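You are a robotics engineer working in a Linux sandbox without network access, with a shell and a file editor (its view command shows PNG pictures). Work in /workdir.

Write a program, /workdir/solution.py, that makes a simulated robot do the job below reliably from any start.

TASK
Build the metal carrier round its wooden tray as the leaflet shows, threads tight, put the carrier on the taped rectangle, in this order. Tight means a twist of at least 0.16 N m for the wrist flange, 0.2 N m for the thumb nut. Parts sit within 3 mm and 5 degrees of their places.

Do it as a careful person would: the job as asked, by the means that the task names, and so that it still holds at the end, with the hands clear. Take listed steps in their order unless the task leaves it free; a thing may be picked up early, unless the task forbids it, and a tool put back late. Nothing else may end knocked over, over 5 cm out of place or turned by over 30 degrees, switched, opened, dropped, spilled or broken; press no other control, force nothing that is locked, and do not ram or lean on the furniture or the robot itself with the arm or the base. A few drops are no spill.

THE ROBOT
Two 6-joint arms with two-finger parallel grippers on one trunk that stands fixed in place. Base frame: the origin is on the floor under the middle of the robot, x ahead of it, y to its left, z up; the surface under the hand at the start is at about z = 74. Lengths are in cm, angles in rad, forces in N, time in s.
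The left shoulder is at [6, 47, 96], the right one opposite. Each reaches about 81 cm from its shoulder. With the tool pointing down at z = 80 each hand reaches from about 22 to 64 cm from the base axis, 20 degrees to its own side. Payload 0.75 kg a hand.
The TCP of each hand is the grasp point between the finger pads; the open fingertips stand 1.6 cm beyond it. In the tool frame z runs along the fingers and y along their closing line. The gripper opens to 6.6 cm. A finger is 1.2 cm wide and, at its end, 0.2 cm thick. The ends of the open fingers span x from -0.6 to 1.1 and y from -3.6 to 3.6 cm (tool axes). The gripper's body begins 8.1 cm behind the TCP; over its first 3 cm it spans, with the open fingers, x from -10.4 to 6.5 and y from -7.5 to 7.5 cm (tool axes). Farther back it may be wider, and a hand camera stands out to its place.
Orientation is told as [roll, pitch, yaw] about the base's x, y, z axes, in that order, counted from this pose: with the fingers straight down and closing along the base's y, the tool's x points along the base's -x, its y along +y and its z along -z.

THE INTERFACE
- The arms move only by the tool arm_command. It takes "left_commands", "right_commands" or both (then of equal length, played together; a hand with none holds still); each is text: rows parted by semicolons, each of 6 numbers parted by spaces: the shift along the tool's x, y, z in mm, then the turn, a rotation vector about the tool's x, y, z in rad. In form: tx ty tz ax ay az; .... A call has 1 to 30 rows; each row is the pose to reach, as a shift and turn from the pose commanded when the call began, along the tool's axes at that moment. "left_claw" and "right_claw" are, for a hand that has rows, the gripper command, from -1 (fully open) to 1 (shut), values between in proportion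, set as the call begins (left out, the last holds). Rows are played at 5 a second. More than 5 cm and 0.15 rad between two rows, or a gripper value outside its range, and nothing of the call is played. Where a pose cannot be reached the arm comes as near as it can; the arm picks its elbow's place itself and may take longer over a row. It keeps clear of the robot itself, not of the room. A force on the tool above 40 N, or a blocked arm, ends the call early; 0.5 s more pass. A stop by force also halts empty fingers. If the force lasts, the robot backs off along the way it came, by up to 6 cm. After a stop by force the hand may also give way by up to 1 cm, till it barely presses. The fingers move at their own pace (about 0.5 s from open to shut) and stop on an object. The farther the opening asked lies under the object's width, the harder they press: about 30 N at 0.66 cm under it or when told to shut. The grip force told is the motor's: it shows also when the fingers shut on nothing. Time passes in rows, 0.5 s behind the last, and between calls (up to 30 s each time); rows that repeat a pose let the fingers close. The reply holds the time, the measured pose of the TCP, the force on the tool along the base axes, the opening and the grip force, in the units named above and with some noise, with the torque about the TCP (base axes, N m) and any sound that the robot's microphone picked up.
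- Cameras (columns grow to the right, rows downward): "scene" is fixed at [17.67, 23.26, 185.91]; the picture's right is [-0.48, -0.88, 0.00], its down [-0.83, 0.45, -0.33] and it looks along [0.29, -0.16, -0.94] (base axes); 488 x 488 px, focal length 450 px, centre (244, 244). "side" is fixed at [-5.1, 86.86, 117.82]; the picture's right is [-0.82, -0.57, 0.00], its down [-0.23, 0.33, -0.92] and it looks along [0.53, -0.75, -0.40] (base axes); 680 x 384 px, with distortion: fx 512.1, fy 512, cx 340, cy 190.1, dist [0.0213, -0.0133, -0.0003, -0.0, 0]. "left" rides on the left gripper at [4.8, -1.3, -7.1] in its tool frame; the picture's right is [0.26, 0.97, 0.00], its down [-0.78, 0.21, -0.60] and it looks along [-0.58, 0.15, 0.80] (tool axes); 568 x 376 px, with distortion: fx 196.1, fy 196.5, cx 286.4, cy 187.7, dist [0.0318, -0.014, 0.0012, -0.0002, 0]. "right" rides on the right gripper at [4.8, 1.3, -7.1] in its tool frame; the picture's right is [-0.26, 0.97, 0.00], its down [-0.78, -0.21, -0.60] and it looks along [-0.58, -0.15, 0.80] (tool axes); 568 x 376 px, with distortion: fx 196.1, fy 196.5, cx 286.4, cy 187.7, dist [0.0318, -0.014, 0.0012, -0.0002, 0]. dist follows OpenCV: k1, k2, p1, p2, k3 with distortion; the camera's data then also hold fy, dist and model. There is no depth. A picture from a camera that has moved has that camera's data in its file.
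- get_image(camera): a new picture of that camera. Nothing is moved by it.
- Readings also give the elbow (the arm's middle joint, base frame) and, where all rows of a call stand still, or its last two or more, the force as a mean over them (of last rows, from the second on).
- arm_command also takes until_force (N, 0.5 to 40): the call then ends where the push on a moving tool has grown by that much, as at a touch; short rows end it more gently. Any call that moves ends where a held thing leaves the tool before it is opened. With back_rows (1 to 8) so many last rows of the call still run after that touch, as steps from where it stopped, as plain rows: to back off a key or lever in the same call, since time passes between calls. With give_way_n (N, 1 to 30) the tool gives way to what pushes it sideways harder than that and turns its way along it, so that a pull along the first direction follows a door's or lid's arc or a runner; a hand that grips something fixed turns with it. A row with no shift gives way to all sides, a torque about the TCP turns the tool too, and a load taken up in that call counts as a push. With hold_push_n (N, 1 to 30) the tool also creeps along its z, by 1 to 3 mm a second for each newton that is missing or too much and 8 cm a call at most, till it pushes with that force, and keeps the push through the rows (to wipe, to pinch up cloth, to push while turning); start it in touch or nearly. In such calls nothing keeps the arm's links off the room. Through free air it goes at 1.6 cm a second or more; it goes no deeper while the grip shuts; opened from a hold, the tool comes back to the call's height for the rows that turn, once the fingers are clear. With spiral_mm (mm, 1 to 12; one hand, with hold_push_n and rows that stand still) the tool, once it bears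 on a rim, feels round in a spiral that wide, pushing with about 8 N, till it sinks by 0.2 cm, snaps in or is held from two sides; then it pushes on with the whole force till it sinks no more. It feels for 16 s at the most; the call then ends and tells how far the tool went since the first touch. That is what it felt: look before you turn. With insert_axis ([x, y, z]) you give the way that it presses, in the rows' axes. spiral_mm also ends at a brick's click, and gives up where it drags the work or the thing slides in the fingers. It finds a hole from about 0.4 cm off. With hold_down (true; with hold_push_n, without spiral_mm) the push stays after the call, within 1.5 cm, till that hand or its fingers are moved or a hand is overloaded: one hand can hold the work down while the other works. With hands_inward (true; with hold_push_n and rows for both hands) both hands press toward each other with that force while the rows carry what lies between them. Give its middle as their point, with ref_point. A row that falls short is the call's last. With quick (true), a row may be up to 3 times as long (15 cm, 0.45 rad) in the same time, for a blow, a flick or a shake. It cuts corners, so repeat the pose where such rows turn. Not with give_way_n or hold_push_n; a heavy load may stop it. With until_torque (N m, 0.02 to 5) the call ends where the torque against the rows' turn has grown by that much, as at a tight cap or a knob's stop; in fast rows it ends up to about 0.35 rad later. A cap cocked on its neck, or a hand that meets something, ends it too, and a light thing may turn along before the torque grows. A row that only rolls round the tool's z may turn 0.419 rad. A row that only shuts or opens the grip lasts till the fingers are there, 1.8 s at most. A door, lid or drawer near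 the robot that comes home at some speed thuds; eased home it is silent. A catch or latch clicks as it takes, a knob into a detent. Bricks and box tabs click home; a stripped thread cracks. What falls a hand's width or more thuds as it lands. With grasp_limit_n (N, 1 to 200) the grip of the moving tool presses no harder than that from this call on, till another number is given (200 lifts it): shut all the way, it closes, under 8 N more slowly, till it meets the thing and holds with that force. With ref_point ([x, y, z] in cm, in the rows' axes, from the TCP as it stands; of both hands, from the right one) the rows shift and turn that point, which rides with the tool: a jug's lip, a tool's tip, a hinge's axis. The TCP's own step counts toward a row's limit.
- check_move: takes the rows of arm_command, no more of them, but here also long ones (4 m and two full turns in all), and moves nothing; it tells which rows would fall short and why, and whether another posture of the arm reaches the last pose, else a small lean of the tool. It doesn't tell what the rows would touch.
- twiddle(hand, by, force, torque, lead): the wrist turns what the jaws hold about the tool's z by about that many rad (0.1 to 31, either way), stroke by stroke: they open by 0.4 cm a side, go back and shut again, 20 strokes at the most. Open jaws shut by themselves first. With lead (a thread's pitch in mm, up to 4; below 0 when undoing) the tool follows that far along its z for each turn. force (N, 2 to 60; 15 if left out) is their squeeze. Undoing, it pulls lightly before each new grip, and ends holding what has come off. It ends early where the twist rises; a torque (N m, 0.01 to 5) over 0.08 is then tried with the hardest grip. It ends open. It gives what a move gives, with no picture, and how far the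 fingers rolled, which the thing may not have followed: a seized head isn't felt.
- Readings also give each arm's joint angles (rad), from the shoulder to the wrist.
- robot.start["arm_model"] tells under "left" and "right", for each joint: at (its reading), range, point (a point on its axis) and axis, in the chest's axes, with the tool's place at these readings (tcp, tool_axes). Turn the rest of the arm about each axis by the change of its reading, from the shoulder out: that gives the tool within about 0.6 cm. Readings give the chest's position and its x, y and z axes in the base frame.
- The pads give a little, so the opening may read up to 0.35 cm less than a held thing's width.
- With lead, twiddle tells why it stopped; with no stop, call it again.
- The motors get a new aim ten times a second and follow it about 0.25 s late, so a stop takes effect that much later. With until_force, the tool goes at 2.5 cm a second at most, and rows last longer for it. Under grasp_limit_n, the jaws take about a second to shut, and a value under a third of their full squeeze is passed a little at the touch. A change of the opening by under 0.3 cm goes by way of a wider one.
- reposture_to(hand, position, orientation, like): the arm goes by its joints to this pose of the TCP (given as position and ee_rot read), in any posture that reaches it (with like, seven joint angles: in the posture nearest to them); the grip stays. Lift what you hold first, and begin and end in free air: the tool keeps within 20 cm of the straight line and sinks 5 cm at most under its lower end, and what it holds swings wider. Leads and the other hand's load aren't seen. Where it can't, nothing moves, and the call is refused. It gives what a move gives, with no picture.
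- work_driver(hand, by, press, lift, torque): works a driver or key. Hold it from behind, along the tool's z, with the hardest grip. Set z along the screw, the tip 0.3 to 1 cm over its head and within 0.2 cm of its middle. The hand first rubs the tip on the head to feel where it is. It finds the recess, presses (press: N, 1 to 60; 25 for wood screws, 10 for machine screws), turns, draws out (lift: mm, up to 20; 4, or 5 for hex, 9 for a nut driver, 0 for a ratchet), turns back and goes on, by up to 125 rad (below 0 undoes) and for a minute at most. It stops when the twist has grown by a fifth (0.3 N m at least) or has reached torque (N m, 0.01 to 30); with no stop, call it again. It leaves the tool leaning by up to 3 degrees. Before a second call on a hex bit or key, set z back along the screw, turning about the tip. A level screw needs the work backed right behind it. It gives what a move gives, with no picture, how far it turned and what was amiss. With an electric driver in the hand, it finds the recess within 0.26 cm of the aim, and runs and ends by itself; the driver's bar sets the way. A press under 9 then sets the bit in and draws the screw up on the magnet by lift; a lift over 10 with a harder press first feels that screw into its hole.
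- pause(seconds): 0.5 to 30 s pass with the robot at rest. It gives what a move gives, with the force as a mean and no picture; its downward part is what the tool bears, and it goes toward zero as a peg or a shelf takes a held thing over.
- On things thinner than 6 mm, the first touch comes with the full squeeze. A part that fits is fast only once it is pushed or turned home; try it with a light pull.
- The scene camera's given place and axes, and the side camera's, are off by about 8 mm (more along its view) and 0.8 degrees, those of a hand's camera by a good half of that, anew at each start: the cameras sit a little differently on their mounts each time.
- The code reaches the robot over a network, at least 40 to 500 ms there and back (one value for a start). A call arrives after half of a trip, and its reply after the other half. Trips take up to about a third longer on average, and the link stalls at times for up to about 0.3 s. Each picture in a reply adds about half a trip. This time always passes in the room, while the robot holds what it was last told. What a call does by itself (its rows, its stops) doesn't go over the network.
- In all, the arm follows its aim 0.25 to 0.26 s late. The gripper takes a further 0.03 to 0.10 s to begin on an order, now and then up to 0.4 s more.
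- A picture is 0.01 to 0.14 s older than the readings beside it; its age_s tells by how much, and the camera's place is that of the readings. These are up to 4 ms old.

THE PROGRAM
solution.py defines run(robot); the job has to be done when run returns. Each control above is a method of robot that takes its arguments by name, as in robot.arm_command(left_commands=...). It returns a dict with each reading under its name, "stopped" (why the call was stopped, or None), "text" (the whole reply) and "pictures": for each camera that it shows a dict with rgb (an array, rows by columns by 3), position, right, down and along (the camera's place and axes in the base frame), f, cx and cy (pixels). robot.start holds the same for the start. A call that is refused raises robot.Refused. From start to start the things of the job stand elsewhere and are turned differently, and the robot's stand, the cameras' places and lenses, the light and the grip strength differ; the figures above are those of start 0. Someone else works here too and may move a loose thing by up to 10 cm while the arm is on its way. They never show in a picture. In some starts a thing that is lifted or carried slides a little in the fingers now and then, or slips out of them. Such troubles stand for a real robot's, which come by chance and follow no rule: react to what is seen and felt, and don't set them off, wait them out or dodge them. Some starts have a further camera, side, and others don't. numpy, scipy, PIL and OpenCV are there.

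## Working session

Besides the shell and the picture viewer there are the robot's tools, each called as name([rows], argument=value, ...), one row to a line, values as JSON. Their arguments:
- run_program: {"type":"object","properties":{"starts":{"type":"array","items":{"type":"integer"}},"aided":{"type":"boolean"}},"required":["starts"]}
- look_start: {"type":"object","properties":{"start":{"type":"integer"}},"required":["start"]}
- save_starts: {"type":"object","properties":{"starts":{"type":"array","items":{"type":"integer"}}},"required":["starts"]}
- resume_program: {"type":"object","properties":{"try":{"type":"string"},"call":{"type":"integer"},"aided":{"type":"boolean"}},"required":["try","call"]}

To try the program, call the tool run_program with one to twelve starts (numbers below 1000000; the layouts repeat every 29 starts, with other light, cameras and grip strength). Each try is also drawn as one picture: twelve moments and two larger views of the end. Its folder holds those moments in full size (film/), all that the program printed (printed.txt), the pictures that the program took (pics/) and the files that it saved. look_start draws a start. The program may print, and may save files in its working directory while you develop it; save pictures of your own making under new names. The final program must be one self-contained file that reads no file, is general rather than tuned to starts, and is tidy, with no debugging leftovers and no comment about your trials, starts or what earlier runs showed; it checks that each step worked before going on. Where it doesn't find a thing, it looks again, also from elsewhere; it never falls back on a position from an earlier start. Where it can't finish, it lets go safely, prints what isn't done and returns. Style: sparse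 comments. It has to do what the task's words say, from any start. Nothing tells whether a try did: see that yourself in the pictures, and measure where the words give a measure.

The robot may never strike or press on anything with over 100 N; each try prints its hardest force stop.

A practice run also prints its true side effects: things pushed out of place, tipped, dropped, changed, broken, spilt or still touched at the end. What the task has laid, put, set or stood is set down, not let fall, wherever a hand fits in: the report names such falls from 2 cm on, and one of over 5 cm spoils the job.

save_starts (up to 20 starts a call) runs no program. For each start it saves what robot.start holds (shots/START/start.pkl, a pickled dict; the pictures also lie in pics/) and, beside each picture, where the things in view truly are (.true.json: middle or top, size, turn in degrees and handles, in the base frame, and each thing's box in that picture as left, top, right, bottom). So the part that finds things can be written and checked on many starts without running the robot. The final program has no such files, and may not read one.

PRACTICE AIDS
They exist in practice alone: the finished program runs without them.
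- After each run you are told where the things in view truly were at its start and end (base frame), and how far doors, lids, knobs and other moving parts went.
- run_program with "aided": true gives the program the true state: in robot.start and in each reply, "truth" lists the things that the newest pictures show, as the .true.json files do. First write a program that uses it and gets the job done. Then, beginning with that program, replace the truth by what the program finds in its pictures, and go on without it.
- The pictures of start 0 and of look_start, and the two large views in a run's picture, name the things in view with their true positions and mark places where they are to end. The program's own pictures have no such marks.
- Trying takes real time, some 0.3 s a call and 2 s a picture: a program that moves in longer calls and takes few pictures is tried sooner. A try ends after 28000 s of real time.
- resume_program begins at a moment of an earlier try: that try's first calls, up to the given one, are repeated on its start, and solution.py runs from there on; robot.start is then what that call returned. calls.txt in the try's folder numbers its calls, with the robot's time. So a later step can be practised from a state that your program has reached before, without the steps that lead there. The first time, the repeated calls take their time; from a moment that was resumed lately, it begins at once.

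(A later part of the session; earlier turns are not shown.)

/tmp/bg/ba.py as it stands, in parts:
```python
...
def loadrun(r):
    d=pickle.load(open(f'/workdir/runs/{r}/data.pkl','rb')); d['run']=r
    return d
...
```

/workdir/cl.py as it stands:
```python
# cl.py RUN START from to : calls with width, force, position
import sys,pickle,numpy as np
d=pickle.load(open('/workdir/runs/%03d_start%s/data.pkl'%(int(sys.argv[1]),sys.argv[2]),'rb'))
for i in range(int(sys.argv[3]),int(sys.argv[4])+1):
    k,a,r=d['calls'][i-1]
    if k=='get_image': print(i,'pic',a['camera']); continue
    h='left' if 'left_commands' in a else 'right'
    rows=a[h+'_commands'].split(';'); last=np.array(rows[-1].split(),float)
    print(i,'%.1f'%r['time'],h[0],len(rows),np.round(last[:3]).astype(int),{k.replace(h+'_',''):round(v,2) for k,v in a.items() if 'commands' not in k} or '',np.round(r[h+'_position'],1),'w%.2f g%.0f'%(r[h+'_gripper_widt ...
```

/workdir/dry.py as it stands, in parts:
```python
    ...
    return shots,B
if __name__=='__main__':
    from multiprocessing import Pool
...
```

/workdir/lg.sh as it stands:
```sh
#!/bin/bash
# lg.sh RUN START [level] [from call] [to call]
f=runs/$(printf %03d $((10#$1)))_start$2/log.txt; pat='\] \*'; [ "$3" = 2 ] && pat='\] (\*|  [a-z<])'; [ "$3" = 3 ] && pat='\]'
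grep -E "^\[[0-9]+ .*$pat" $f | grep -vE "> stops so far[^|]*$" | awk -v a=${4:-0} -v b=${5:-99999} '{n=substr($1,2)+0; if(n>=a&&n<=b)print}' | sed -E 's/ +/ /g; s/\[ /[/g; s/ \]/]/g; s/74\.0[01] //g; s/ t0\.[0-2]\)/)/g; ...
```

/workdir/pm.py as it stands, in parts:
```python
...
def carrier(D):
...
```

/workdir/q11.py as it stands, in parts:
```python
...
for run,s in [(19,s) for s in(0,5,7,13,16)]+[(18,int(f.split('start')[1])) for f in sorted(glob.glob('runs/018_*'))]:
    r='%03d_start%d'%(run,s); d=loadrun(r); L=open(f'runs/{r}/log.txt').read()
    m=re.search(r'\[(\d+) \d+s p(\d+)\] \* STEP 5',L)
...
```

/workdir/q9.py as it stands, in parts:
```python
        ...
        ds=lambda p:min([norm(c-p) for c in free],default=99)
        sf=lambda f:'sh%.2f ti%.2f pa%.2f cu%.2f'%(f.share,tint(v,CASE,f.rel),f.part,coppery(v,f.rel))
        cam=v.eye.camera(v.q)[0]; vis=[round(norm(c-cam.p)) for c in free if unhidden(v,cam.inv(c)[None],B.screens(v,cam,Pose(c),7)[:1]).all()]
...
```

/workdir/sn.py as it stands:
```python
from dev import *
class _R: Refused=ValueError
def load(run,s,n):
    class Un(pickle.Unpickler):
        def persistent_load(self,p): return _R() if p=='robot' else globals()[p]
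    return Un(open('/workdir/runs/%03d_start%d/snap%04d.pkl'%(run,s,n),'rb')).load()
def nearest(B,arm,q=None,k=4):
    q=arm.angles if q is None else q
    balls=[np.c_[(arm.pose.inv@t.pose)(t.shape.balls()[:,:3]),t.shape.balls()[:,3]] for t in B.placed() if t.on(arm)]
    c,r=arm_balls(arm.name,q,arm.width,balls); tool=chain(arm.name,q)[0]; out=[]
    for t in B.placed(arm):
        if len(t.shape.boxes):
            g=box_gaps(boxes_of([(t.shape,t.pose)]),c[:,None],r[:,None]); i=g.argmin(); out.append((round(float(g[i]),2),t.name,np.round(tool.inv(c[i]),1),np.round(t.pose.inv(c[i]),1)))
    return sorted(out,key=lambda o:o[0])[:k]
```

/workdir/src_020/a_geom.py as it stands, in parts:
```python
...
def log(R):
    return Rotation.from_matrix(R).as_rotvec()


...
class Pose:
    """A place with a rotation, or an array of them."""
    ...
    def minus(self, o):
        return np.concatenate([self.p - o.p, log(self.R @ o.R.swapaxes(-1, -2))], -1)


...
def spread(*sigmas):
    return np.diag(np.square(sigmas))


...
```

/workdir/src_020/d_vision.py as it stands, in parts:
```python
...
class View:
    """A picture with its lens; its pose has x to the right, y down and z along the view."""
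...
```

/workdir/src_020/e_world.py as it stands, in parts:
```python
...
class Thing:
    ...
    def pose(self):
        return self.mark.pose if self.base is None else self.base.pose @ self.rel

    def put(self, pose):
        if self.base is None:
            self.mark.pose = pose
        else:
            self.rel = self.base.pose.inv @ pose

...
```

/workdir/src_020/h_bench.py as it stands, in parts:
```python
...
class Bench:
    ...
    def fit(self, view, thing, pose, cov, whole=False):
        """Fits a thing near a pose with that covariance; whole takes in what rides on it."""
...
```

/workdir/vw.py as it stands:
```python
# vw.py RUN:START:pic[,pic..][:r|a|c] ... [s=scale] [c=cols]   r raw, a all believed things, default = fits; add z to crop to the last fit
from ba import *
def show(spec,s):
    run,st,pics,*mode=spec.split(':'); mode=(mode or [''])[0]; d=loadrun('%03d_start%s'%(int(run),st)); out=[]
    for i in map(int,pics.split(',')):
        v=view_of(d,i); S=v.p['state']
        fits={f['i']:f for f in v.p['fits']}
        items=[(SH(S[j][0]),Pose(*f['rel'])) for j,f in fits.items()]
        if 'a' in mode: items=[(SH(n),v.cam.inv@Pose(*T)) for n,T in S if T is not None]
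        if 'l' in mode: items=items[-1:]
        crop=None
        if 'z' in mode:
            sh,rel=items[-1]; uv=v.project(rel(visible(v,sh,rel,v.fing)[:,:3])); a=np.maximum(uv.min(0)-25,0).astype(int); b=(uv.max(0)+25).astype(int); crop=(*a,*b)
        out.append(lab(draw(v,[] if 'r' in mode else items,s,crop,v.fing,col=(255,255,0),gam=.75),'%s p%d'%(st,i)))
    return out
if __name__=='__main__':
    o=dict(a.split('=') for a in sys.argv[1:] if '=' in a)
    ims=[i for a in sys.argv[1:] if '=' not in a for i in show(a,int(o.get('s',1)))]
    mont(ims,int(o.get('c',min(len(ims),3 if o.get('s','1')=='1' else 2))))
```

```bash
cd /workdir && cat > q15.py <<'E'
from sn import *
from ba import loadrun
import re
def view_at(B,d,i):
    p=dict(d['pics'][i])
    for t,(name,T) in zip(B.things,p['state']):
        if T is not None and t.known and t.base is None: t.put(Pose(*T))
    p['rgb']=cv2.imdecode(p['rgb'],1); v=View(p); v.eye=next(a for a in B.arms if a.name==p['cam']); v.q=p['q']; v.eye.x=p['x']; v.eye.q=p['q']; v.eye.width=p['width']; B.parked=set(B.arms)
    return v
if __name__=='__main__':
  for run,s in((20,85),(20,21),(20,28),(18,71),(18,58),(18,60),(18,69)):
    r='%03d_start%d'%(run,s); d=loadrun(r)
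    for l in open(f'runs/{r}/log.txt'):
        m=re.match(r'\[(\d+) \S+ p(\d+)\] \* TROUBLE the carrier.*pull',l)
        if not m: continue
        try: B=load(run,s,int(m[1]))
        except Exception as e: print(r,'noload',repr(e)[:50]); break
        v=view_at(B,d,int(m[2])-1); c=B.carrier; out=[]
        for whole in(True,False):
            f=B.fit(v,c,c.pose,spread(.5,.5,.01,.001,.001,.05),whole); out.append('sh%.2f ti%.2f pa%.2f'%(f.share,f.tint,f.part)+' '+str(np.round(f.pose.minus(c.pose)[[0,1,5]],2)))
        print(r,m[2],*out)
E
python q15.py
```

```text
020_start85 198 sh0.58 ti0.48 pa0.24 [ 0.09 -0.04 -0.01] sh0.81 ti0.63 pa0.10 [-0.05 -0.05  0.  ]
020_start85 202 sh0.63 ti0.50 pa0.30 [ 0.12  0.04 -0.01] sh0.81 ti0.69 pa0.13 [ 0.08  0.04 -0.01]
020_start85 206 sh0.64 ti0.52 pa0.29 [ 0.01 -0.04 -0.  ] sh0.84 ti0.75 pa0.12 [-0.05 -0.02  0.  ]
020_start85 210 sh0.64 ti0.45 pa0.29 [ 0.07 -0.05 -0.  ] sh0.87 ti0.73 pa0.12 [-0.04 -0.04  0.  ]
020_start85 223 sh0.65 ti0.34 pa0.25 [ 0.22 -0.02  0.01] sh0.74 ti0.47 pa0.10 [ 0.31 -0.01  0.02]
020_start85 229 sh0.66 ti0.33 pa0.25 [0.09 0.01 0.01] sh0.75 ti0.47 pa0.10 [0.16 0.03 0.01]
020_start85 234 sh0.69 ti0.32 pa0.25 [ 0.06 -0.01  0.01] sh0.76 ti0.47 pa0.10 [ 0.13 -0.    0.01]
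020_start21 254 sh0.57 ti0.50 pa0.28 [-0.09  0.01 -0.  ] sh0.76 ti0.89 pa0.12 [-0.1   0.   -0.01]
020_start21 258 sh0.53 ti0.27 pa0.23 [-0.11 -0.05 -0.  ] sh0.70 ti0.74 pa0.11 [-0.1  -0.04 -0.  ]
020_start21 262 sh0.53 ti0.26 pa0.24 [-0.02 -0.01  0.  ] sh0.70 ti0.71 pa0.11 [-0.02 -0.01  0.  ]
020_start21 267 sh0.52 ti0.25 pa0.24 [-0.03 -0.02 -0.  ] sh0.69 ti0.73 pa0.11 [-0.02 -0.02  0.  ]
020_start28 220 sh0.62 ti0.36 pa0.30 [0.19 0.04 0.01] sh0.84 ti1.00 pa0.13 [0.25 0.03 0.02]
018_start71 197 sh0.58 ti0.01 pa0.31 [0.17 0.04 0.02] sh0.74 ti0.00 pa0.14 [0.25 0.03 0.02]
018_start71 203 sh0.58 ti0.01 pa0.31 [0.22 0.06 0.02] sh0.75 ti0.00 pa0.14 [0.3  0.05 0.02]
018_start71 207 sh0.60 ti0.01 pa0.30 [0.19 0.02 0.02] sh0.75 ti0.00 pa0.14 [0.24 0.02 0.02]
018_start71 211 sh0.57 ti0.01 pa0.31 [0.3  0.01 0.02] sh0.73 ti0.00 pa0.14 [0.33 0.01 0.03]
018_start71 216 sh0.58 ti0.01 pa0.31 [0.17 0.07 0.02] sh0.76 ti0.00 pa0.14 [0.25 0.06 0.02]
018_start71 222 sh0.59 ti0.01 pa0.31 [ 0.27 -0.    0.02] sh0.75 ti0.00 pa0.14 [0.33 0.   0.03]
018_start71 228 sh0.58 ti0.01 pa0.31 [ 0.2  -0.07  0.02] sh0.74 ti0.00 pa0.14 [ 0.23 -0.07  0.02]
018_start58 198 sh0.62 ti0.00 pa0.25 [ 0.74  0.08 -0.05] sh0.71 ti0.00 pa0.14 [ 0.73  0.08 -0.05]
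018_start58 207 sh0.61 ti0.00 pa0.22 [ 0.41  0.07 -0.02] sh0.79 ti0.00 pa0.12 [ 0.41  0.06 -0.02]
018_start60 231 sh0.66 ti0.04 pa0.34 [ 0.37 -0.08  0.03] sh0.82 ti0.00 pa0.16 [ 0.39 -0.05  0.04]
018_start69 220 sh0.60 ti0.06 pa0.21 [-0.27  0.08 -0.01] sh0.82 ti0.00 pa0.10 [-0.19  0.08 -0.01]
```

```bash
cd /workdir && for s in 21 97; do W=260 ./lg.sh 20 $s 1 | grep -E 'wrench|screw|STEP [78]|TROUBLE|tight' | tail -32 | cut -c1-250; echo; done; cat tw.py
```

```text
[172 325s p59] * TROUBLE the cartridge has slipped out check_hold<lodge2<install<persist
[222 394s p71] * TROUBLE the cartridge has slipped out check_hold<lodge2<install<persist
[265 460s p82] * TROUBLE the cartridge has slipped out check_hold<lodge2<install<persist
[500 832s p148] * STEP 7 the thumb nuts
[556 939s p159] * screwed nut (0.17, 0.0) [-0.00 0.00 0.17|0.0 -0.0 -0.0] T[-9.65 -0.05 17.1] y-52 t0 H17.7 t0
[560 948s p160] * TROUBLE the nut is not where it should be measure<come_to<grasp<take<carry<relay<<genexpr><fetch<install<persist
[673 1162s p187] * screwed nut (-1.0, 0.9) [0.00 0.00 0.00|-0.0 -0.0 -0.0] T[9.66 0.02 16.9] y106 t0 H17.7 t0
[706 1222s p190] * screwed nut () [0.00 0.00 0.00|0.0 0.0 -0.0] T[-9.74 -0.02 16.9] y-22 t0 H17.7 t0
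[714 1237s p191] * TROUBLE the fingers do not get round the nut come_to<poise<wrench<tighten<persist
[735 1267s p192] * wrench nut 0.10 False T[-9.74 0.13 16.9] y-24 t0 H17.7 t0
[761 1306s p194] * wrench nut 0.18 True T[-9.67 0.07 16.9] y-29 t0 H17.7 t0
[780 1336s p195] * wrench nut 0.18 True T[-9.74 -0.01 16.9] y-30 t0 H17.7 t0
[796 1361s p196] * wrench nut 0.18 True T[-9.81 0.06 16.9] y-31 t0 H17.7 t0
[813 1386s p197] * wrench nut 0.19 True T[-9.81 0.06 16.9] y-32 t0 H17.7 t0
[831 1418s p199] * wrench nut 0.20 True T[9.72 0.12 16.9] y89 t0 H17.7 t0
[844 1438s p200] * wrench nut 0.16 True T[9.74 -0.05 16.9] y87 t0 H17.7 t0
[856 1457s p201] * wrench nut 0.17 True T[9.74 -0.05 16.9] y85 t0 H17.7 t0
[870 1479s p202] * wrench nut 0.15 True T[9.74 -0.05 16.9] y84 t0 H17.7 t0
[871 1479s p203] * STEP 8 the flange
[945 1622s p219] * screwed flange (-1.0, 0.0) [-0.00 0.00 0.13|0.0 0.0 -0.0] T[0.08 0.02 20.6] y-69 t0 H17.7 t0
[963 1650s p221] * wrench flange 0.31 True T[0.07 0.02 20.6] y-78 t0 H17.7 t0
[1087 1878s p254] * TROUBLE the carrier is not where it should be pull<drag<deliver<persist
[1102 1911s p258] * TROUBLE the carrier is not where it should be pull<drag<deliver<persist
[1116 1937s p262] * TROUBLE the carrier is not where it should be pull<drag<deliver<persist
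[1132 1967s p267] * TROUBLE the carrier is not where it should be pull<drag<deliver<persist

[480 846s p149] * STEP 7 the thumb nuts
[538 965s p160] * screwed nut (0.17, 0.0) [0.00 -0.00 0.17|-0.0 0.0 -0.0] T[-9.75 -0.04 17.2] y-163 t0 H17.7 t0
[561 1013s p165] * TROUBLE the nut is not where it should be measure<come_to<grasp<take<fetch<install<persist
[639 1174s p182] * screwed nut (-1.0, 0.9) [0.00 0.00 0.00|-0.0 0.0 -0.0] T[9.68 -0.08 16.9] y33 t0 H17.8 t1
[682 1257s p187] * screwed nut () [0.00 0.00 0.00|-0.0 0.0 -0.0] T[-9.67 -0.06 16.9] y-162 t0 H17.7 t0
[707 1301s p188] * wrench nut 0.22 False T[-9.67 -0.06 16.9] y167 t0 H17.7 t0
[725 1330s p189] * wrench nut 0.19 True T[-9.67 -0.06 16.9] y165 t0 H17.7 t0
[739 1353s p190] * wrench nut 0.15 True T[-9.65 -0. 16.9] y162 t0 H17.7 t0
[758 1382s p192] * wrench nut 0.22 True T[-9.68 0.09 16.9] y160 t0 H17.7 t0
[769 1401s p194] * wrench nut 0.15 True T[9.73 -0.1 16.9] y33 t0 H17.7 t0
[779 1415s p195] * wrench nut 0.11 True T[9.73 -0.1 16.9] y33 t0 H17.7 t0
[789 1430s p196] * wrench nut 0.12 True T[9.73 -0.1 16.9] y33 t0 H17.7 t0
[799 1446s p197] * wrench nut 0.11 True T[9.73 -0.1 16.9] y33 t0 H17.7 t0
[809 1461s p198] * wrench nut 0.12 True T[9.73 -0.1 16.9] y32 t0 H17.7 t0
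[810 1461s p199] * STEP 8 the flange
[939 1701s p220] * screwed flange (-1.0, 0.0) [0.00 -0.00 0.15|-0.0 -0.0 -0.0] T[0.05 -0.03 20.6] y2 t0 H17.7 t0
[953 1722s p222] * wrench flange 0.30 True T[0.05 -0.03 20.6] y-7 t0 H17.7 t0

# tw.py RUN START from to: roll, twist, width in each grip
import sys,pickle,numpy as np
from scipy.spatial.transform import Rotation as Ro
d=pickle.load(open('/workdir/runs/%03d_start%s/data.pkl'%(int(sys.argv[1]),sys.argv[2]),'rb'))
line=''
for i in range(int(sys.argv[3]),int(sys.argv[4])+1):
    k,a,r=d['calls'][i-1]
    if k=='get_image' or 'left_commands' not in a: continue
    if a.get('left_claw')==1:
        if line: print(line)
        line='%d g%.0f:'%(i,r['left_finger_force']); q0=r['left_joint angles'][-1]
    if line and r['left_finger_force']>5:
        line+=' %d/%d/%d'%(np.degrees(r['left_joint angles'][-1]-q0),100*r['left_moment'][2],round(100*r['left_gripper_width'])%100)+('!' if r['stopped'] else '')
print(line)
```

```bash
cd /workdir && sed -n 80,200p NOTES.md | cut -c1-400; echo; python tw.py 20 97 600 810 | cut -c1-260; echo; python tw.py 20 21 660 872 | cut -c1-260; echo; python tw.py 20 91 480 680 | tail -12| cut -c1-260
```

```text
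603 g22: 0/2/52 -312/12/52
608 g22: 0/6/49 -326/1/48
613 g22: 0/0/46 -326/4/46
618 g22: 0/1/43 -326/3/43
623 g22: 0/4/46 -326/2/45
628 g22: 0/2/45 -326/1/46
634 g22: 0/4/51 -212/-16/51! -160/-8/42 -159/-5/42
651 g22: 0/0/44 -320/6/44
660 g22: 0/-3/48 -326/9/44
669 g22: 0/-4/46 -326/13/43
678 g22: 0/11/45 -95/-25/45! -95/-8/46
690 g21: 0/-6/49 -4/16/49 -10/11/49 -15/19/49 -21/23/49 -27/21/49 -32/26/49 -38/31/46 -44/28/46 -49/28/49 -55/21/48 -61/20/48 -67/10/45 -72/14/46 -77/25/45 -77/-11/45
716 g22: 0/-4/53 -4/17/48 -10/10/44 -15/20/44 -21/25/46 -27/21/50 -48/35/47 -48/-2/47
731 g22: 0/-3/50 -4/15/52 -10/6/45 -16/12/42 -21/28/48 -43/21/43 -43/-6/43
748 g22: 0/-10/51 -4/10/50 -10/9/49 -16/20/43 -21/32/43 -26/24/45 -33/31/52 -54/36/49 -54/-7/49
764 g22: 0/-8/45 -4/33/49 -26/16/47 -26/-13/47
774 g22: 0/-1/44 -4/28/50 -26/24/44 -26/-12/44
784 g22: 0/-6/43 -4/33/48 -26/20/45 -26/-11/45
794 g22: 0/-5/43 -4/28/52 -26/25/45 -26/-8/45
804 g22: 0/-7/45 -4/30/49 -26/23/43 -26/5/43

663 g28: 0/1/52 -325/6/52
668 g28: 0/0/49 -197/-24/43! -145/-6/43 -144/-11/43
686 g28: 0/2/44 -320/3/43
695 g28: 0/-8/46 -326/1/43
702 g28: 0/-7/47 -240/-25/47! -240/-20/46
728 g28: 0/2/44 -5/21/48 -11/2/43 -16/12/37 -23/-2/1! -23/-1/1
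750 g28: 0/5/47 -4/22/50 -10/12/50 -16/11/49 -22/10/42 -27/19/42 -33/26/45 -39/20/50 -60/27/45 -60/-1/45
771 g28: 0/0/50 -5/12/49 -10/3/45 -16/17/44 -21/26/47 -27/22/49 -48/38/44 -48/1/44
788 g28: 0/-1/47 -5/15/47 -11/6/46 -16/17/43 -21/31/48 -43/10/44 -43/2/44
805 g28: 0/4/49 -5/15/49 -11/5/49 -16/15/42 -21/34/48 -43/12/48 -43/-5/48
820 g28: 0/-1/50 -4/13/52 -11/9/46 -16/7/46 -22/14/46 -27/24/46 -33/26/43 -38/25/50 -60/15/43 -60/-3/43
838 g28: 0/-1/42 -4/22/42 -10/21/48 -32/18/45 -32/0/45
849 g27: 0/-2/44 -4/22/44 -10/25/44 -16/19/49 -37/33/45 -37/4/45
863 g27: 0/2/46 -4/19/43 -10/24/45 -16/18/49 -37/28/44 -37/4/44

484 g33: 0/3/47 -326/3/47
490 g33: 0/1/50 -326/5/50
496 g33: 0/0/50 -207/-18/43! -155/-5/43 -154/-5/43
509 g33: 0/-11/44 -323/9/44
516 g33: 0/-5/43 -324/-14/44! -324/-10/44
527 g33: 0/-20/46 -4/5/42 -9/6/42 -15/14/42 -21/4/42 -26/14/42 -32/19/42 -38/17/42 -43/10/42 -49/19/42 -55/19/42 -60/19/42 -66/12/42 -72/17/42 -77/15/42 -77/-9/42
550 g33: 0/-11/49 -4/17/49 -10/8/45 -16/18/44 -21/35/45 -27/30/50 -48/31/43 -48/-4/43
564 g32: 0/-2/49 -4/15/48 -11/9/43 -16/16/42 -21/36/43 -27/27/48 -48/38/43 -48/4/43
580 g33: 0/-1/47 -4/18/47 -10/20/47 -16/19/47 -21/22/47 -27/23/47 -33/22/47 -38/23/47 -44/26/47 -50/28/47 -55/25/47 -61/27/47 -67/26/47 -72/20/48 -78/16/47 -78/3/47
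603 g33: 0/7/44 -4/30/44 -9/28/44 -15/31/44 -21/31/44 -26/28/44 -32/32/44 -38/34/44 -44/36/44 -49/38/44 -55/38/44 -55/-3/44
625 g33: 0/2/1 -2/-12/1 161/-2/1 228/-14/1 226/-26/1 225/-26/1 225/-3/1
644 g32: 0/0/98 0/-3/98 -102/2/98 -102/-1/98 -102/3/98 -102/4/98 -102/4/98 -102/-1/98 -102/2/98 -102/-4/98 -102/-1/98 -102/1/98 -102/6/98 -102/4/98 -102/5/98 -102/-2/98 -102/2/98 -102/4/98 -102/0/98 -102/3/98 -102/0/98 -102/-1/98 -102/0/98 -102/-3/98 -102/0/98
```

```bash
cd /workdir && W=200 ./lg.sh 20 2 2 150 345 | grep -vE 'settle|aligned' | cut -c1-200 | head -70
```

```text
[153 310s p54] taken w1.84 F[-0. -1. -9.] inhand [0.04 0.02 0.16] T[-25.62 5.11 5.2] y94 t91
[154 313s p54] * DROP cartridge (43.58 41.03 93.17 y-89.4 t1.3) 15 51
[155 315s p54] <arm_command> heard: thud
[157 316s p55] * LIES [([34.1, 47.7, 75.4], 3.0, 91), ([37.3, 47.8, 75.4], 1.0, 91), ([41.2, 47.8, 75.4], 7.0, 91), ([44.4, 47.8, 75.4], 3.0, 91), ([40.5, 41.4, 75.8], 13.0, 95)]
[157 316s p55] * TROUBLE the cartridge has slipped out check_hold<lodge2<install<persist
[160 319s p56] hunt 55 left cartridge ('(40.84 41.23 76.23 y-77.5 t2.3)', 'tilt0.0', 'sh0.96') {}
[162 322s p57] hunt 56 left cartridge ('(41.10 41.39 76.71 y-81.3 t5.5)', 'tilt0.0', 'sh0.96') {}
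[162 322s p57] * take left cartridge (41.01 41.32 75.88 y-80.6 t5.8) lean0 skew0 cost0.0
[172 337s p59] taken w1.73 F[2. -1. -11.] inhand [-0.12 0.06 -0.36] T[-18.87 -1.86 5.9] y101 t103
[174 343s p60] sight cartridge [0.29 0.22 4.13|-0.0 -1.8 -0.0] w1.73 F[-7. 6. 4.] T[0.21 -6.6 5.8] y89 t90
[176 346s p61] sight cartridge [-0.04 0.00 2.73|-0.0 0.3 0.0] w1.73 F[1. -0. 4.] T[-0.09 -6.81 4.4] y89 t92
[178 349s p61] dipped [-0.09 -0.14 1.43|-0.0 0.8 0.1] w1.73 F[-4. 2. 5.] T[-0.18 -7.01 3.] y88 t95
[182 361s p61] feel [0.12 0.10 0.60|0.0 -0.2 0.2] -> [0.10 0.04 0.59|-0.0 0.2 0.5] w1.71 F[-0. 0. 10.]
[185 370s p61] feel [0.15 0.12 0.51|0.0 -0.5 0.5] -> [0.15 0.07 0.49|0.0 -0.7 0.7] w1.71 F[-2. 0. 8.]
[186 372s p61] lower True calls 8 [0.17 0.13 0.47|0.0 -0.3 0.3] w1.71 F[-13. 10. 20.] T[0.11 -6.8 2.1] y87 t100
[187 372s p62] sight cartridge [0.11 -0.05 0.24|-0.0 4.4 0.8] w1.71 F[-13. 10. 20.] T[0.11 -6.8 2.1] y87 t100
[190 382s p62] watch 1 dist 25 [0.63 -0.5 0.59]
[192 382s p64] sight cartridge [-0.02 -0.18 2.46|-0.0 4.8 0.8] w1.70 F[-1. 0. -11.] T[0.21 -6.6 4.5] y87 t99
[196 386s p66] sight cartridge [-0.22 -0.63 2.64|0.0 1.2 -0.6] w1.73 F[0. -0. 2.] T[0.21 -6.6 4.7] y87 t95
[199 389s p68] sight cartridge [0.16 0.50 2.69|-0.0 0.1 0.3] w1.73 F[-9. 4. 1.] T[0.39 -6.09 4.8] y88 t94
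[202 392s p70] sight cartridge [-0.04 -0.41 2.46|0.0 -0.0 0.2] w1.73 F[6. -2. -2.] T[0.4 -6.29 4.5] y88 t93
[205 394s p72] sight cartridge [0.95 0.75 2.02|-0.0 1.3 1.1] w1.73 F[-8. 5. 1.] T[0.47 -5.59 4.4] y88 t94
[209 399s p74] sight cartridge [-0.92 0.17 3.14|-0.0 -1.5 -1.0] w1.73 F[10. -8. -8.] T[-0.4 -6.32 5.1] y87 t92
[212 402s p76] sight cartridge [0.29 -0.58 2.54|0.0 0.6 -0.0] w1.73 F[-8. 6. 1.] T[0.5 -6.49 4.6] y88 t94
[216 408s p76] dipped [-0.04 -0.05 1.43|-0.0 0.4 0.6] w1.73 F[-5. 3. 5.] T[0.18 -6. 3.5] y88 t94
[220 420s p76] feel [0.06 0.31 1.08|0.0 -0.2 0.0] -> [-0.04 0.20 1.05|-0.0 0.3 0.3] w1.69 F[-4. 4. 12.]
[223 429s p76] feel [-0.01 0.30 1.03|0.0 -0.4 0.4] -> [-0.01 0.22 1.04|-0.0 0.1 0.7] w1.69 F[-2. -0. 12.]
[224 431s p76] lower False calls 8 [0.01 0.25 1.03|0.0 -0.1 0.6] w1.69 F[1. 3. 23.] T[0.17 -5.7 3.1] y90 t90
[227 433s p78] sight cartridge [0.16 1.37 2.81|0.0 -1.9 1.9] w1.69 F[0. -0. -11.] T[0.07 -5.7 4.8] y89 t90
[230 436s p80] sight cartridge [-0.23 -0.32 2.73|-0.0 -1.9 -1.1] w1.69 F[9. -6. -9.] T[-0.08 -7.11 4.7] y87 t92
[234 439s p82] sight cartridge [0.16 -0.29 2.30|0.0 1.1 -0.6] w1.69 F[0. 0. -4.] T[0.31 -6.59 4.4] y88 t94
[237 442s p84] sight cartridge [-0.33 -0.22 2.39|-0.0 -0.3 -0.9] w1.69 F[-1. 1. -2.] T[0.19 -6.1 4.5] y89 t93
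[239 446s p84] dipped [-0.16 -0.26 1.46|0.0 -0.0 0.2] w1.69 F[-1. 1. 6.] T[0.39 -6.19 3.6] y89 t93
[243 457s p84] feel [0.16 0.09 1.10|-0.0 -0.4 -0.1] -> [0.08 -0.04 1.10|0.0 -0.0 0.2] w1.69 F[-2. 1. 9.]
[246 467s p84] feel [0.10 0.07 1.09|0.0 -0.6 0.3] -> [0.02 -0.04 1.06|0.0 -0.4 0.6] w1.69 F[-0. -0. 10.]
[247 469s p84] lower False calls 8 [0.16 0.14 1.09|0.0 -0.4 0.3] w1.69 F[-11. 12. 18.] T[0.58 -5.88 3.2] y90 t90
[250 471s p86] sight cartridge [0.53 0.79 2.90|0.0 -2.8 1.1] w1.69 F[-1. -1. -11.] T[0.58 -5.88 4.8] y90 t90
[253 474s p88] sight cartridge [-0.71 -0.08 2.20|-0.0 1.9 0.4] w1.69 F[8. -6. -10.] T[0.01 -6.8 4.6] y88 t93
[257 478s p90] sight cartridge [-0.18 -0.69 2.96|-0.1 -3.2 -4.0] w1.69 F[-6. 2. 3.] T[0.51 -6.79 5.] y88 t92
[260 481s p92] sight cartridge [0.90 0.23 2.65|0.0 -0.8 0.8] w1.69 F[-8. 7. 3.] T[0.69 -6.18 4.7] y91 t95
[264 485s p94] sight cartridge [0.97 0.27 2.20|-0.1 3.9 1.7] w1.69 F[-5. 4. 3.] T[-0.1 -6.2 4.5] y90 t95
[268 490s p96] sight cartridge [-0.96 0.34 3.39|0.0 -1.8 1.7] w1.69 F[8. -7. -4.] T[-1. -6.42 5.3] y90 t91
[271 493s p98] sight cartridge [0.16 -0.26 2.53|0.0 0.8 -0.7] w1.69 F[-9. 7. 1.] T[-0.09 -6.8 4.5] y87 t93
[274 496s p100] sight cartridge [-0.04 0.58 2.53|0.0 -0.4 0.0] w1.69 F[-2. 1. 3.] T[-0.1 -6.2 4.4] y88 t92
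[276 500s p100] dipped [0.04 0.04 1.45|-0.0 0.0 0.3] w1.69 F[-6. 5. 6.] T[0.01 -6.8 3.3] y89 t92
[279 510s p100] feel [0.10 0.20 1.29|-0.0 -0.1 -0.3] -> [0.12 0.10 1.30|-0.0 -0.4 -0.4] w1.69 F[5. -3. 13.]
[282 520s p100] feel [0.16 0.18 1.27|-0.0 -0.5 -0.3] -> [0.14 0.13 1.26|-0.0 -0.5 -0.2] w1.69 F[-2. 2. 11.]
[283 521s p100] lower False calls 7 [0.24 0.30 1.29|-0.0 -0.5 -0.1] w1.69 F[-9. 9. 22.] T[0.2 -6.5 3.2] y89 t90
[286 523s p102] sight cartridge [-0.76 0.13 2.05|-0.0 0.6 0.6] w1.69 F[-1. 0. -11.] T[0.2 -6.6 4.5] y88 t91
[290 527s p104] sight cartridge [0.28 -0.11 2.80|-0.0 -0.5 -0.1] w1.69 F[-8. 6. 1.] T[1.11 -6.78 5.2] y88 t90
[293 530s p106] sight cartridge [-0.03 0.17 2.39|-0.0 0.5 0.3] w1.69 F[2. -0. 3.] T[0.8 -6.49 4.8] y88 t91
[296 535s p106] dipped [-0.32 -0.29 1.32|-0.0 1.1 0.1] w1.69 F[-0. -0. 2.] T[0.51 -6.89 3.7] y87 t91
[300 546s p106] feel [-0.01 0.15 0.86|0.0 -0.4 0.0] -> [-0.10 0.07 0.85|0.0 -0.3 0.1] w1.69 F[-4. 2. 10.]
[303 556s p106] feel [-0.06 0.12 0.85|0.0 -0.3 0.0] -> [-0.02 -0.00 0.85|-0.0 -0.4 -0.1] w1.69 F[0. -0. 13.]
[304 558s p106] lower False calls 8 [-0.00 0.05 0.85|-0.0 -0.3 -0.0] w1.69 F[-9. 9. 20.] T[0.8 -6.69 3.2] y88 t90
[307 560s p108] sight cartridge [0.54 -0.27 3.24|-0.0 -2.7 -1.0] w1.69 F[2. -1. -13.] T[0.7 -6.69 5.1] y88 t90
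[310 563s p110] sight cartridge [0.19 0.01 2.66|0.0 0.2 -0.1] w1.69 F[-9. 7. 0.] T[0.1 -6.5 4.6] y88 t92
[315 567s p112] sight cartridge [0.27 0.37 2.25|0.0 -0.1 0.1] w1.69 F[5. -4. -3.] T[0.2 -6.3 4.3] y88 t92
[317 572s p112] dipped [-0.10 -0.26 1.26|-0.0 0.2 0.1] w1.69 F[-1. 1. 2.] T[-0.09 -6.9 3.3] y88 t92
[321 583s p112] feel [0.15 0.14 0.51|0.0 -0.3 0.3] -> [-0.03 -0.06 0.21|0.0 -0.1 0.4] w1.69 F[-2. 2. 7.]
[322 585s p112] lower True calls 5 [0.15 0.24 0.25|0.0 -0.5 0.8] w1.69 F[-6. 6. 16.] T[-0.1 -6.7 2.3] y89 t92
[324 585s p114] sight cartridge [-0.12 -0.27 0.04|-0.0 -2.0 -1.1] w1.69 F[-6. 6. 16.] T[-0.1 -6.7 2.3] y89 t92
[334 602s p118] * TROUBLE the cartridge is not where it should be measure<inspect<lodge<lodge2<install<persist
[342 612s p122] hunt 121 left carrier NO {}
[344 614s p123] hunt 122 left carrier NO {}
```

```bash
cd /workdir && W=220 ./lg.sh 20 19 2 250 600 | grep -vE 'settle|aligned|sight|dipped' | cut -c1-220 | head -90
```

```text
[250 451s p73] taken w1.81 F[0. -0. -9.] inhand [-0.08 0. 0.16] T[16.04 16.9 5.] y-41 t91
[251 457s p73] * DROP cartridge (43.89 5.38 85.10 y24.6 t0.8) 47 51
[254 460s p74] * LIES [([33.4, 35.9, 75.4], -18.0, 91), ([36.5, 34.7, 75.4], -18.0, 91), ([39.7, 33.5, 75.4], -18.0, 91), ([42.9, 32.3, 75.4], -18.0, 91), ([41.8, 3.8, 76.3], 115.0, 85)]
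[254 460s p74] * TROUBLE the cartridge has slipped out check_hold<lodge2<install<persist
[257 463s p75] hunt 74 left cartridge ('(42.68 3.89 76.28 y30.2 t2.0)', 'tilt0.0', 'sh0.93') {}
[259 467s p76] hunt 75 left cartridge ('(42.70 3.85 76.14 y29.5)', 'tilt0.0', 'sh0.93') {}
[259 467s p76] * take left cartridge (42.66 3.85 76.12 y29.5 t0.5) lean15 skew0 cost1.1
[270 487s p78] taken w1.78 F[1. -1. -8.] inhand [-0.05 0.02 0.15] T[0.92 -6.54 5.9] y90 t85
[278 496s p80] lower True calls 2 [0.06 -0.03 0.08|0.0 -0.1 0.1] w1.78 F[2. -2. 4.] T[0.17 -6.96 1.8] y90 t91
[283 501s p82] * installed cartridge [0.07 0.27 0.05|-0.0 0.0 0.7] T[0.11 -6.38 1.7] y91 t91
[283 501s p82] * take left cartridge (34.08 36.09 75.37 y-110.6) lean-15 skew0 cost0.2
[298 527s p84] taken w1.72 F[-1. 0. -11.] inhand [0.01 -0.01 0.18] T[6.94 26.96 5.2] y-42 t91
[299 529s p84] * DROP cartridge (37.53 30.76 83.09 y-119.5 t1.1) 7 46
[301 532s p84] <arm_command> heard: thud
[302 532s p85] * LIES [([34.9, 17.1, 0.9], -129.0, 91), ([36.5, 34.7, 75.4], -18.0, 91), ([39.7, 33.5, 75.4], -18.0, 91), ([42.9, 32.3, 75.4], -18.0, 91), ([41.4, 2.7, 75.7], 116.0, 91)]
[302 532s p85] * TROUBLE the cartridge has slipped out check_hold<lodge2<install<persist
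[305 535s p86] hunt 85 left cartridge NO {}
[307 537s p87] hunt 86 left cartridge NO {}
[309 539s p88] hunt 87 left cartridge NO {}
[311 542s p89] hunt 88 left cartridge NO {}
[313 545s p90] hunt 89 scene cartridge NO {}
[316 550s p91] hunt 90 scene cartridge NO {}
[318 556s p92] hunt 91 left cartridge NO {}
[320 559s p93] hunt 92 left cartridge NO {}
[322 563s p94] hunt 93 left cartridge NO {}
[325 570s p95] hunt 94 right cartridge NO {}
[327 573s p96] hunt 95 right cartridge NO {}
[329 578s p97] hunt 96 right cartridge ('(74.57 -9.07 75.80 y-74.9 t4.2)', 'tilt0.0', 'sh0.87') {}
[331 585s p98] hunt 97 right cartridge NO {}
[333 588s p99] hunt 98 right cartridge NO {}
[335 590s p100] hunt 99 right cartridge NO {}
[337 597s p101] hunt 100 right cartridge NO {}
[339 600s p102] hunt 101 right cartridge NO {}
[342 609s p103] hunt 102 left cartridge ('(40.52 3.01 77.72 y13.8 t2.6)', 'tilt0.0', 'sh0.87') {}
[344 613s p104] hunt 103 left cartridge NO {}
[346 615s p105] hunt 104 left cartridge NO {}
[348 618s p106] hunt 105 left cartridge NO {}
[350 620s p107] hunt 106 left cartridge NO {}
[352 622s p108] hunt 107 left cartridge NO {}
[354 627s p109] hunt 108 left cartridge NO {}
[357 633s p110] hunt 109 right cartridge NO {}
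[359 636s p111] hunt 110 right cartridge NO {}
[361 641s p112] hunt 111 right cartridge ('(71.03 10.69 76.60 y-80.7)', 'tilt0.0', 'sh0.87') {}
[364 655s p113] hunt 112 left cartridge NO {}
[367 664s p114] hunt 113 left cartridge ('(72.47 4.10 76.53 y94.6 t11.7)', 'tilt0.0', 'sh0.87') {}
[369 668s p115] hunt 114 left cartridge NO {}
[371 672s p116] hunt 115 left cartridge NO {}
[374 680s p117] hunt 116 left cartridge NO {}
[376 683s p118] hunt 117 left cartridge NO {}
[378 687s p119] hunt 118 left cartridge NO {}
[381 697s p120] hunt 119 right cartridge NO {}
[383 701s p121] hunt 120 right cartridge NO {}
[386 708s p122] hunt 121 left cartridge NO {}
[388 710s p123] hunt 122 left cartridge ('(39.92 34.64 77.39 y-77.0 t3.7)', 'tilt0.0', 'sh0.87') {}
[390 714s p124] hunt 123 left cartridge NO {}
[392 716s p125] hunt 124 left cartridge NO {}
[394 719s p126] hunt 125 left cartridge NO {}
[396 721s p127] hunt 126 left cartridge NO {}
[398 723s p128] hunt 127 left cartridge NO {}
[400 725s p129] hunt 128 left cartridge NO {}
[402 728s p130] hunt 129 left cartridge NO {}
[404 731s p131] hunt 130 scene cartridge NO {}
[407 738s p132] hunt 131 scene cartridge NO {}
[409 745s p133] hunt 132 left cartridge ('(76.96 -17.23 76.79 y104.2 t9.0)', 'tilt0.0', 'sh0.87') {}
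[412 755s p134] hunt 133 right cartridge ('(75.76 -11.26 76.95 y-75.6 t7.3)', 'tilt0.0', 'sh0.87') {}
[414 758s p135] hunt 134 right cartridge ('(76.64 -17.22 76.08 y100.7 t1.7)', 'tilt0.0', 'sh0.87') {}
[416 762s p136] hunt 135 right cartridge ('(74.99 -9.27 76.16 y-75.5 t1.1)', 'tilt0.0', 'sh0.87') {}
[418 766s p137] hunt 136 right cartridge NO {}
[420 770s p138] hunt 137 right cartridge NO {}
[423 779s p139] hunt 138 left cartridge NO {}
[425 782s p140] hunt 139 left cartridge NO {}
[428 789s p141] hunt 140 right cartridge NO {}
[430 792s p142] hunt 141 right cartridge NO {}
[432 797s p143] hunt 142 right cartridge ('(47.52 -26.96 75.21 y179.7 t1.8)', 'tilt0.0', 'sh0.87') {}
[434 802s p144] hunt 143 right cartridge NO {}
[436 804s p145] hunt 144 right cartridge NO {}
[438 806s p146] hunt 145 right cartridge NO {}
[440 808s p147] hunt 146 right cartridge NO {}
[442 810s p148] hunt 147 right cartridge NO {}
[445 817s p149] hunt 148 left cartridge NO {}
[447 820s p150] hunt 149 left cartridge ('(54.37 21.47 76.42 y-140.3 t14.4)', 'tilt0.0', 'sh0.87') {}
[449 825s p151] hunt 150 left cartridge NO {}
[451 827s p152] hunt 151 left cartridge NO {}
[453 829s p153] hunt 152 left cartridge NO {}
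[455 831s p154] hunt 153 left cartridge NO {}
[457 834s p155] hunt 154 left cartridge NO {}
[460 842s p156] hunt 155 right cartridge NO {}
[462 845s p157] hunt 156 right cartridge NO {}
[464 850s p158] hunt 157 right cartridge ('(76.44 -17.45 75.97 y100.1 t4.3)', 'tilt0.0', 'sh0.87') {}
[466 856s p159] hunt 158 right cartridge ('(76.89 -17.88 76.15 y98.2 t2.7)', 'tilt0.0', 'sh0.87') {}
```

```bash
cd /workdir && python vw.py 20:2:58,60,61,62,63,113,114,115,116 s=1 c=3; python cl.py 20 2 320 334; W=200 ./lg.sh 20 2 3 160 200 | grep -E 'cartridge sh|tray sh|carrier sh' | cut -c1-150 | head -30
```

```text
320 576.4 l 2 [-3  4 -1]  [35.4 22.6 77. ] w1.69 g24 [-1  1 10]  
321 583.1 l 30 [0 0 0]  [35.2 22.8 76.8] w1.69 g24 [-2  2  7]  
322 584.8 l 5 [ 5 -6  3]  [35.4 22.6 76.8] w1.69 g24 [-6  6 16]  
323 pic right
324 pic left
325 587.5 l 2 [  1  -4 -10]  [35.4 22.6 76.8] w1.67 g24 [-2  2 -4]  
326 588.9 l 4 [0 1 0] {'grasp_limit_n': 200, 'claw': 0.3} [35.4 22.6 76.8] w1.68 g0 [ 0  0 -3]  
327 591.0 l 7 [  6  -9 -33]  [35.3 22.6 79.3] w1.68 g0 [  1  -1 -11]  
328 pic right
329 pic left
330 598.4 r 26 [ 180 -420 -434]  [ 31.9 -49.5 104.1] w6.60 g0 [11  0  2]  
331 600.3 l 6 [  14  -29 -107]  [36.7 22.1 90.4] w1.69 g0 [  1  -1 -10]  
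332 pic left
333 602.3 l 3 [  6 -19 -23]  [38.4 21.8 92.8] w1.69 g0 [  0  -1 -10]  
334 pic left
[162 322s p57] 55 left cartridge sh0.86 ti0.65 pa0.92 off1.6 d [-0.15 -0.12 -0.62] [-0.7 -0.3 1.5]
[162 322s p57] 56 left cartridge sh0.85 ti0.65 pa0.85 off1.0 d [0.14 0.07 -0.28] [0.8 0.2 -1.3]
[165 327s p58] 57 left cartridge sh0.88 ti0.93 pa0.83 off1.5 d [-0.26 -0.04 -0.1] [-0.9 -0.4 3.1]
[172 337s p59] 58 left cartridge sh0.88 ti0.90 pa0.43 off3.1 d [-0.13 0.15 0.23] [3.3 0.5 1.7]
[172 337s p59] 58 left cartridge sh0.96 ti0.97 pa0.41 off2.2 d [-0.06 -0.02 0.85] [7.9 1.6 0.4]
[174 343s p60] 59 left carrier sh0.99 ti0.94 pa0.02 off1.2 d [-0.18 0.23 -0.] [0. -0. 0.9]
[174 343s p60] 59 left tray sh0.79 ti0.94 pa0.48 off1.1 d [0.03 0.07 0.05] [-0.1 -0.1 -0.3]
[174 343s p60] 59 left cartridge sh0.87 ti1.00 pa0.45 off1.3 d [0.02 -0.05 0.1] [-2.1 0.1 0.5]
[174 343s p60] 59 left cartridge sh0.72 ti0.99 pa0.46 off1.3 d [-0.04 -0.01 0.44] [-0.9 0. 0.7]
[176 346s p61] 60 left carrier sh1.00 ti0.95 pa0.01 off0.2 d [0.02 -0.03 -0.] [-0. -0. -0.2]
[176 346s p61] 60 left tray sh0.77 ti0.92 pa0.41 off1.1 d [0.01 -0.01 -0.03] [0.2 -0.2 0.1]
[176 346s p61] 60 left cartridge sh0.86 ti1.00 pa0.45 off0.4 d [0. 0.01 0.03] [0.7 -0. 0.1]
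[176 346s p61] 60 left cartridge sh0.85 ti1.00 pa0.46 off1.1 d [-0.01 0.01 0.58] [0.7 -0. 0.2]
[187 372s p62] 61 left carrier sh1.00 ti1.00 pa0.01 off0.4 d [0.06 -0.09 -0.] [-0. -0. -0.]
[187 372s p62] 61 left tray sh0.75 ti1.00 pa0.34 off1.4 d [0.17 -0.05 0.03] [-0. -0.2 0.3]
[187 372s p62] 61 left cartridge sh0.87 ti1.00 pa0.56 off2.9 d [-0.05 -0.01 -0.26] [4.9 -0.3 0.9]
[187 372s p62] 61 left cartridge sh0.90 ti1.00 pa0.55 off1.3 d [-0.05 -0.01 0.33] [5.5 -0.3 0.6]
[192 382s p64] 62 right carrier sh0.82 ti0.99 pa0.43 off2.5 d [0.23 -0.02 0.15] [0.1 0.1 -0.4]
[192 382s p64] 62 right tray sh0.63 ti0.85 pa0.75 off1.6 d [0.23 -0.05 0.03] [-0.2 0. 0.2]
[192 382s p64] 62 right cartridge sh0.76 ti0.93 pa0.63 off0.9 d [0.01 0.16 0.08] [0.2 -0. 0.1]
[192 382s p64] 62 right cartridge sh0.72 ti0.92 pa0.63 off2.0 d [0.1 0.92 0.5] [1.3 -0.1 0.1]
[192 382s p64] 63 left carrier sh0.85 ti0.00 pa0.01 off1.2 d [0.34 0.04 -0.01] [-0. -0. 0.3]
[192 382s p64] 63 left tray sh0.38 ti0.87 pa0.38 off3.6 d [0.28 0. 0.02] [0.5 -0.5 0.3]
[192 382s p64] 63 left tray sh0.39 ti0.87 pa0.38 off1.5 d [0.27 -0. 0.01] [0.6 -0.7 0.4]
[192 382s p64] 63 left cartridge sh0.91 ti1.00 pa0.54 off1.2 d [-0.03 -0.15 -0.12] [0.6 -0. -0.3]
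[192 382s p64] 63 left cartridge sh0.91 ti1.00 pa0.54 off1.0 d [-0.04 -0.14 0.46] [0.6 -0. -0.2]
[196 386s p66] 64 right carrier sh0.79 ti0.98 pa0.43 off0.9 d [-0.01 0.14 0.05] [0. 0. 0.]
[196 386s p66] 64 right tray sh0.55 ti0.84 pa0.78 off3.4 d [0.34 0.21 0.16] [-0.4 -0.2 0.1]
[196 386s p66] 64 right tray sh0.58 ti0.81 pa0.76 off3.4 d [0.92 0.21 -0.01] [-1.5 -0.9 -0.1]
[196 386s p66] 64 right cartridge sh0.77 ti0.84 pa0.64 off1.8 d [0.04 0.15 0.25] [0.5 -0.1 0.7]
```

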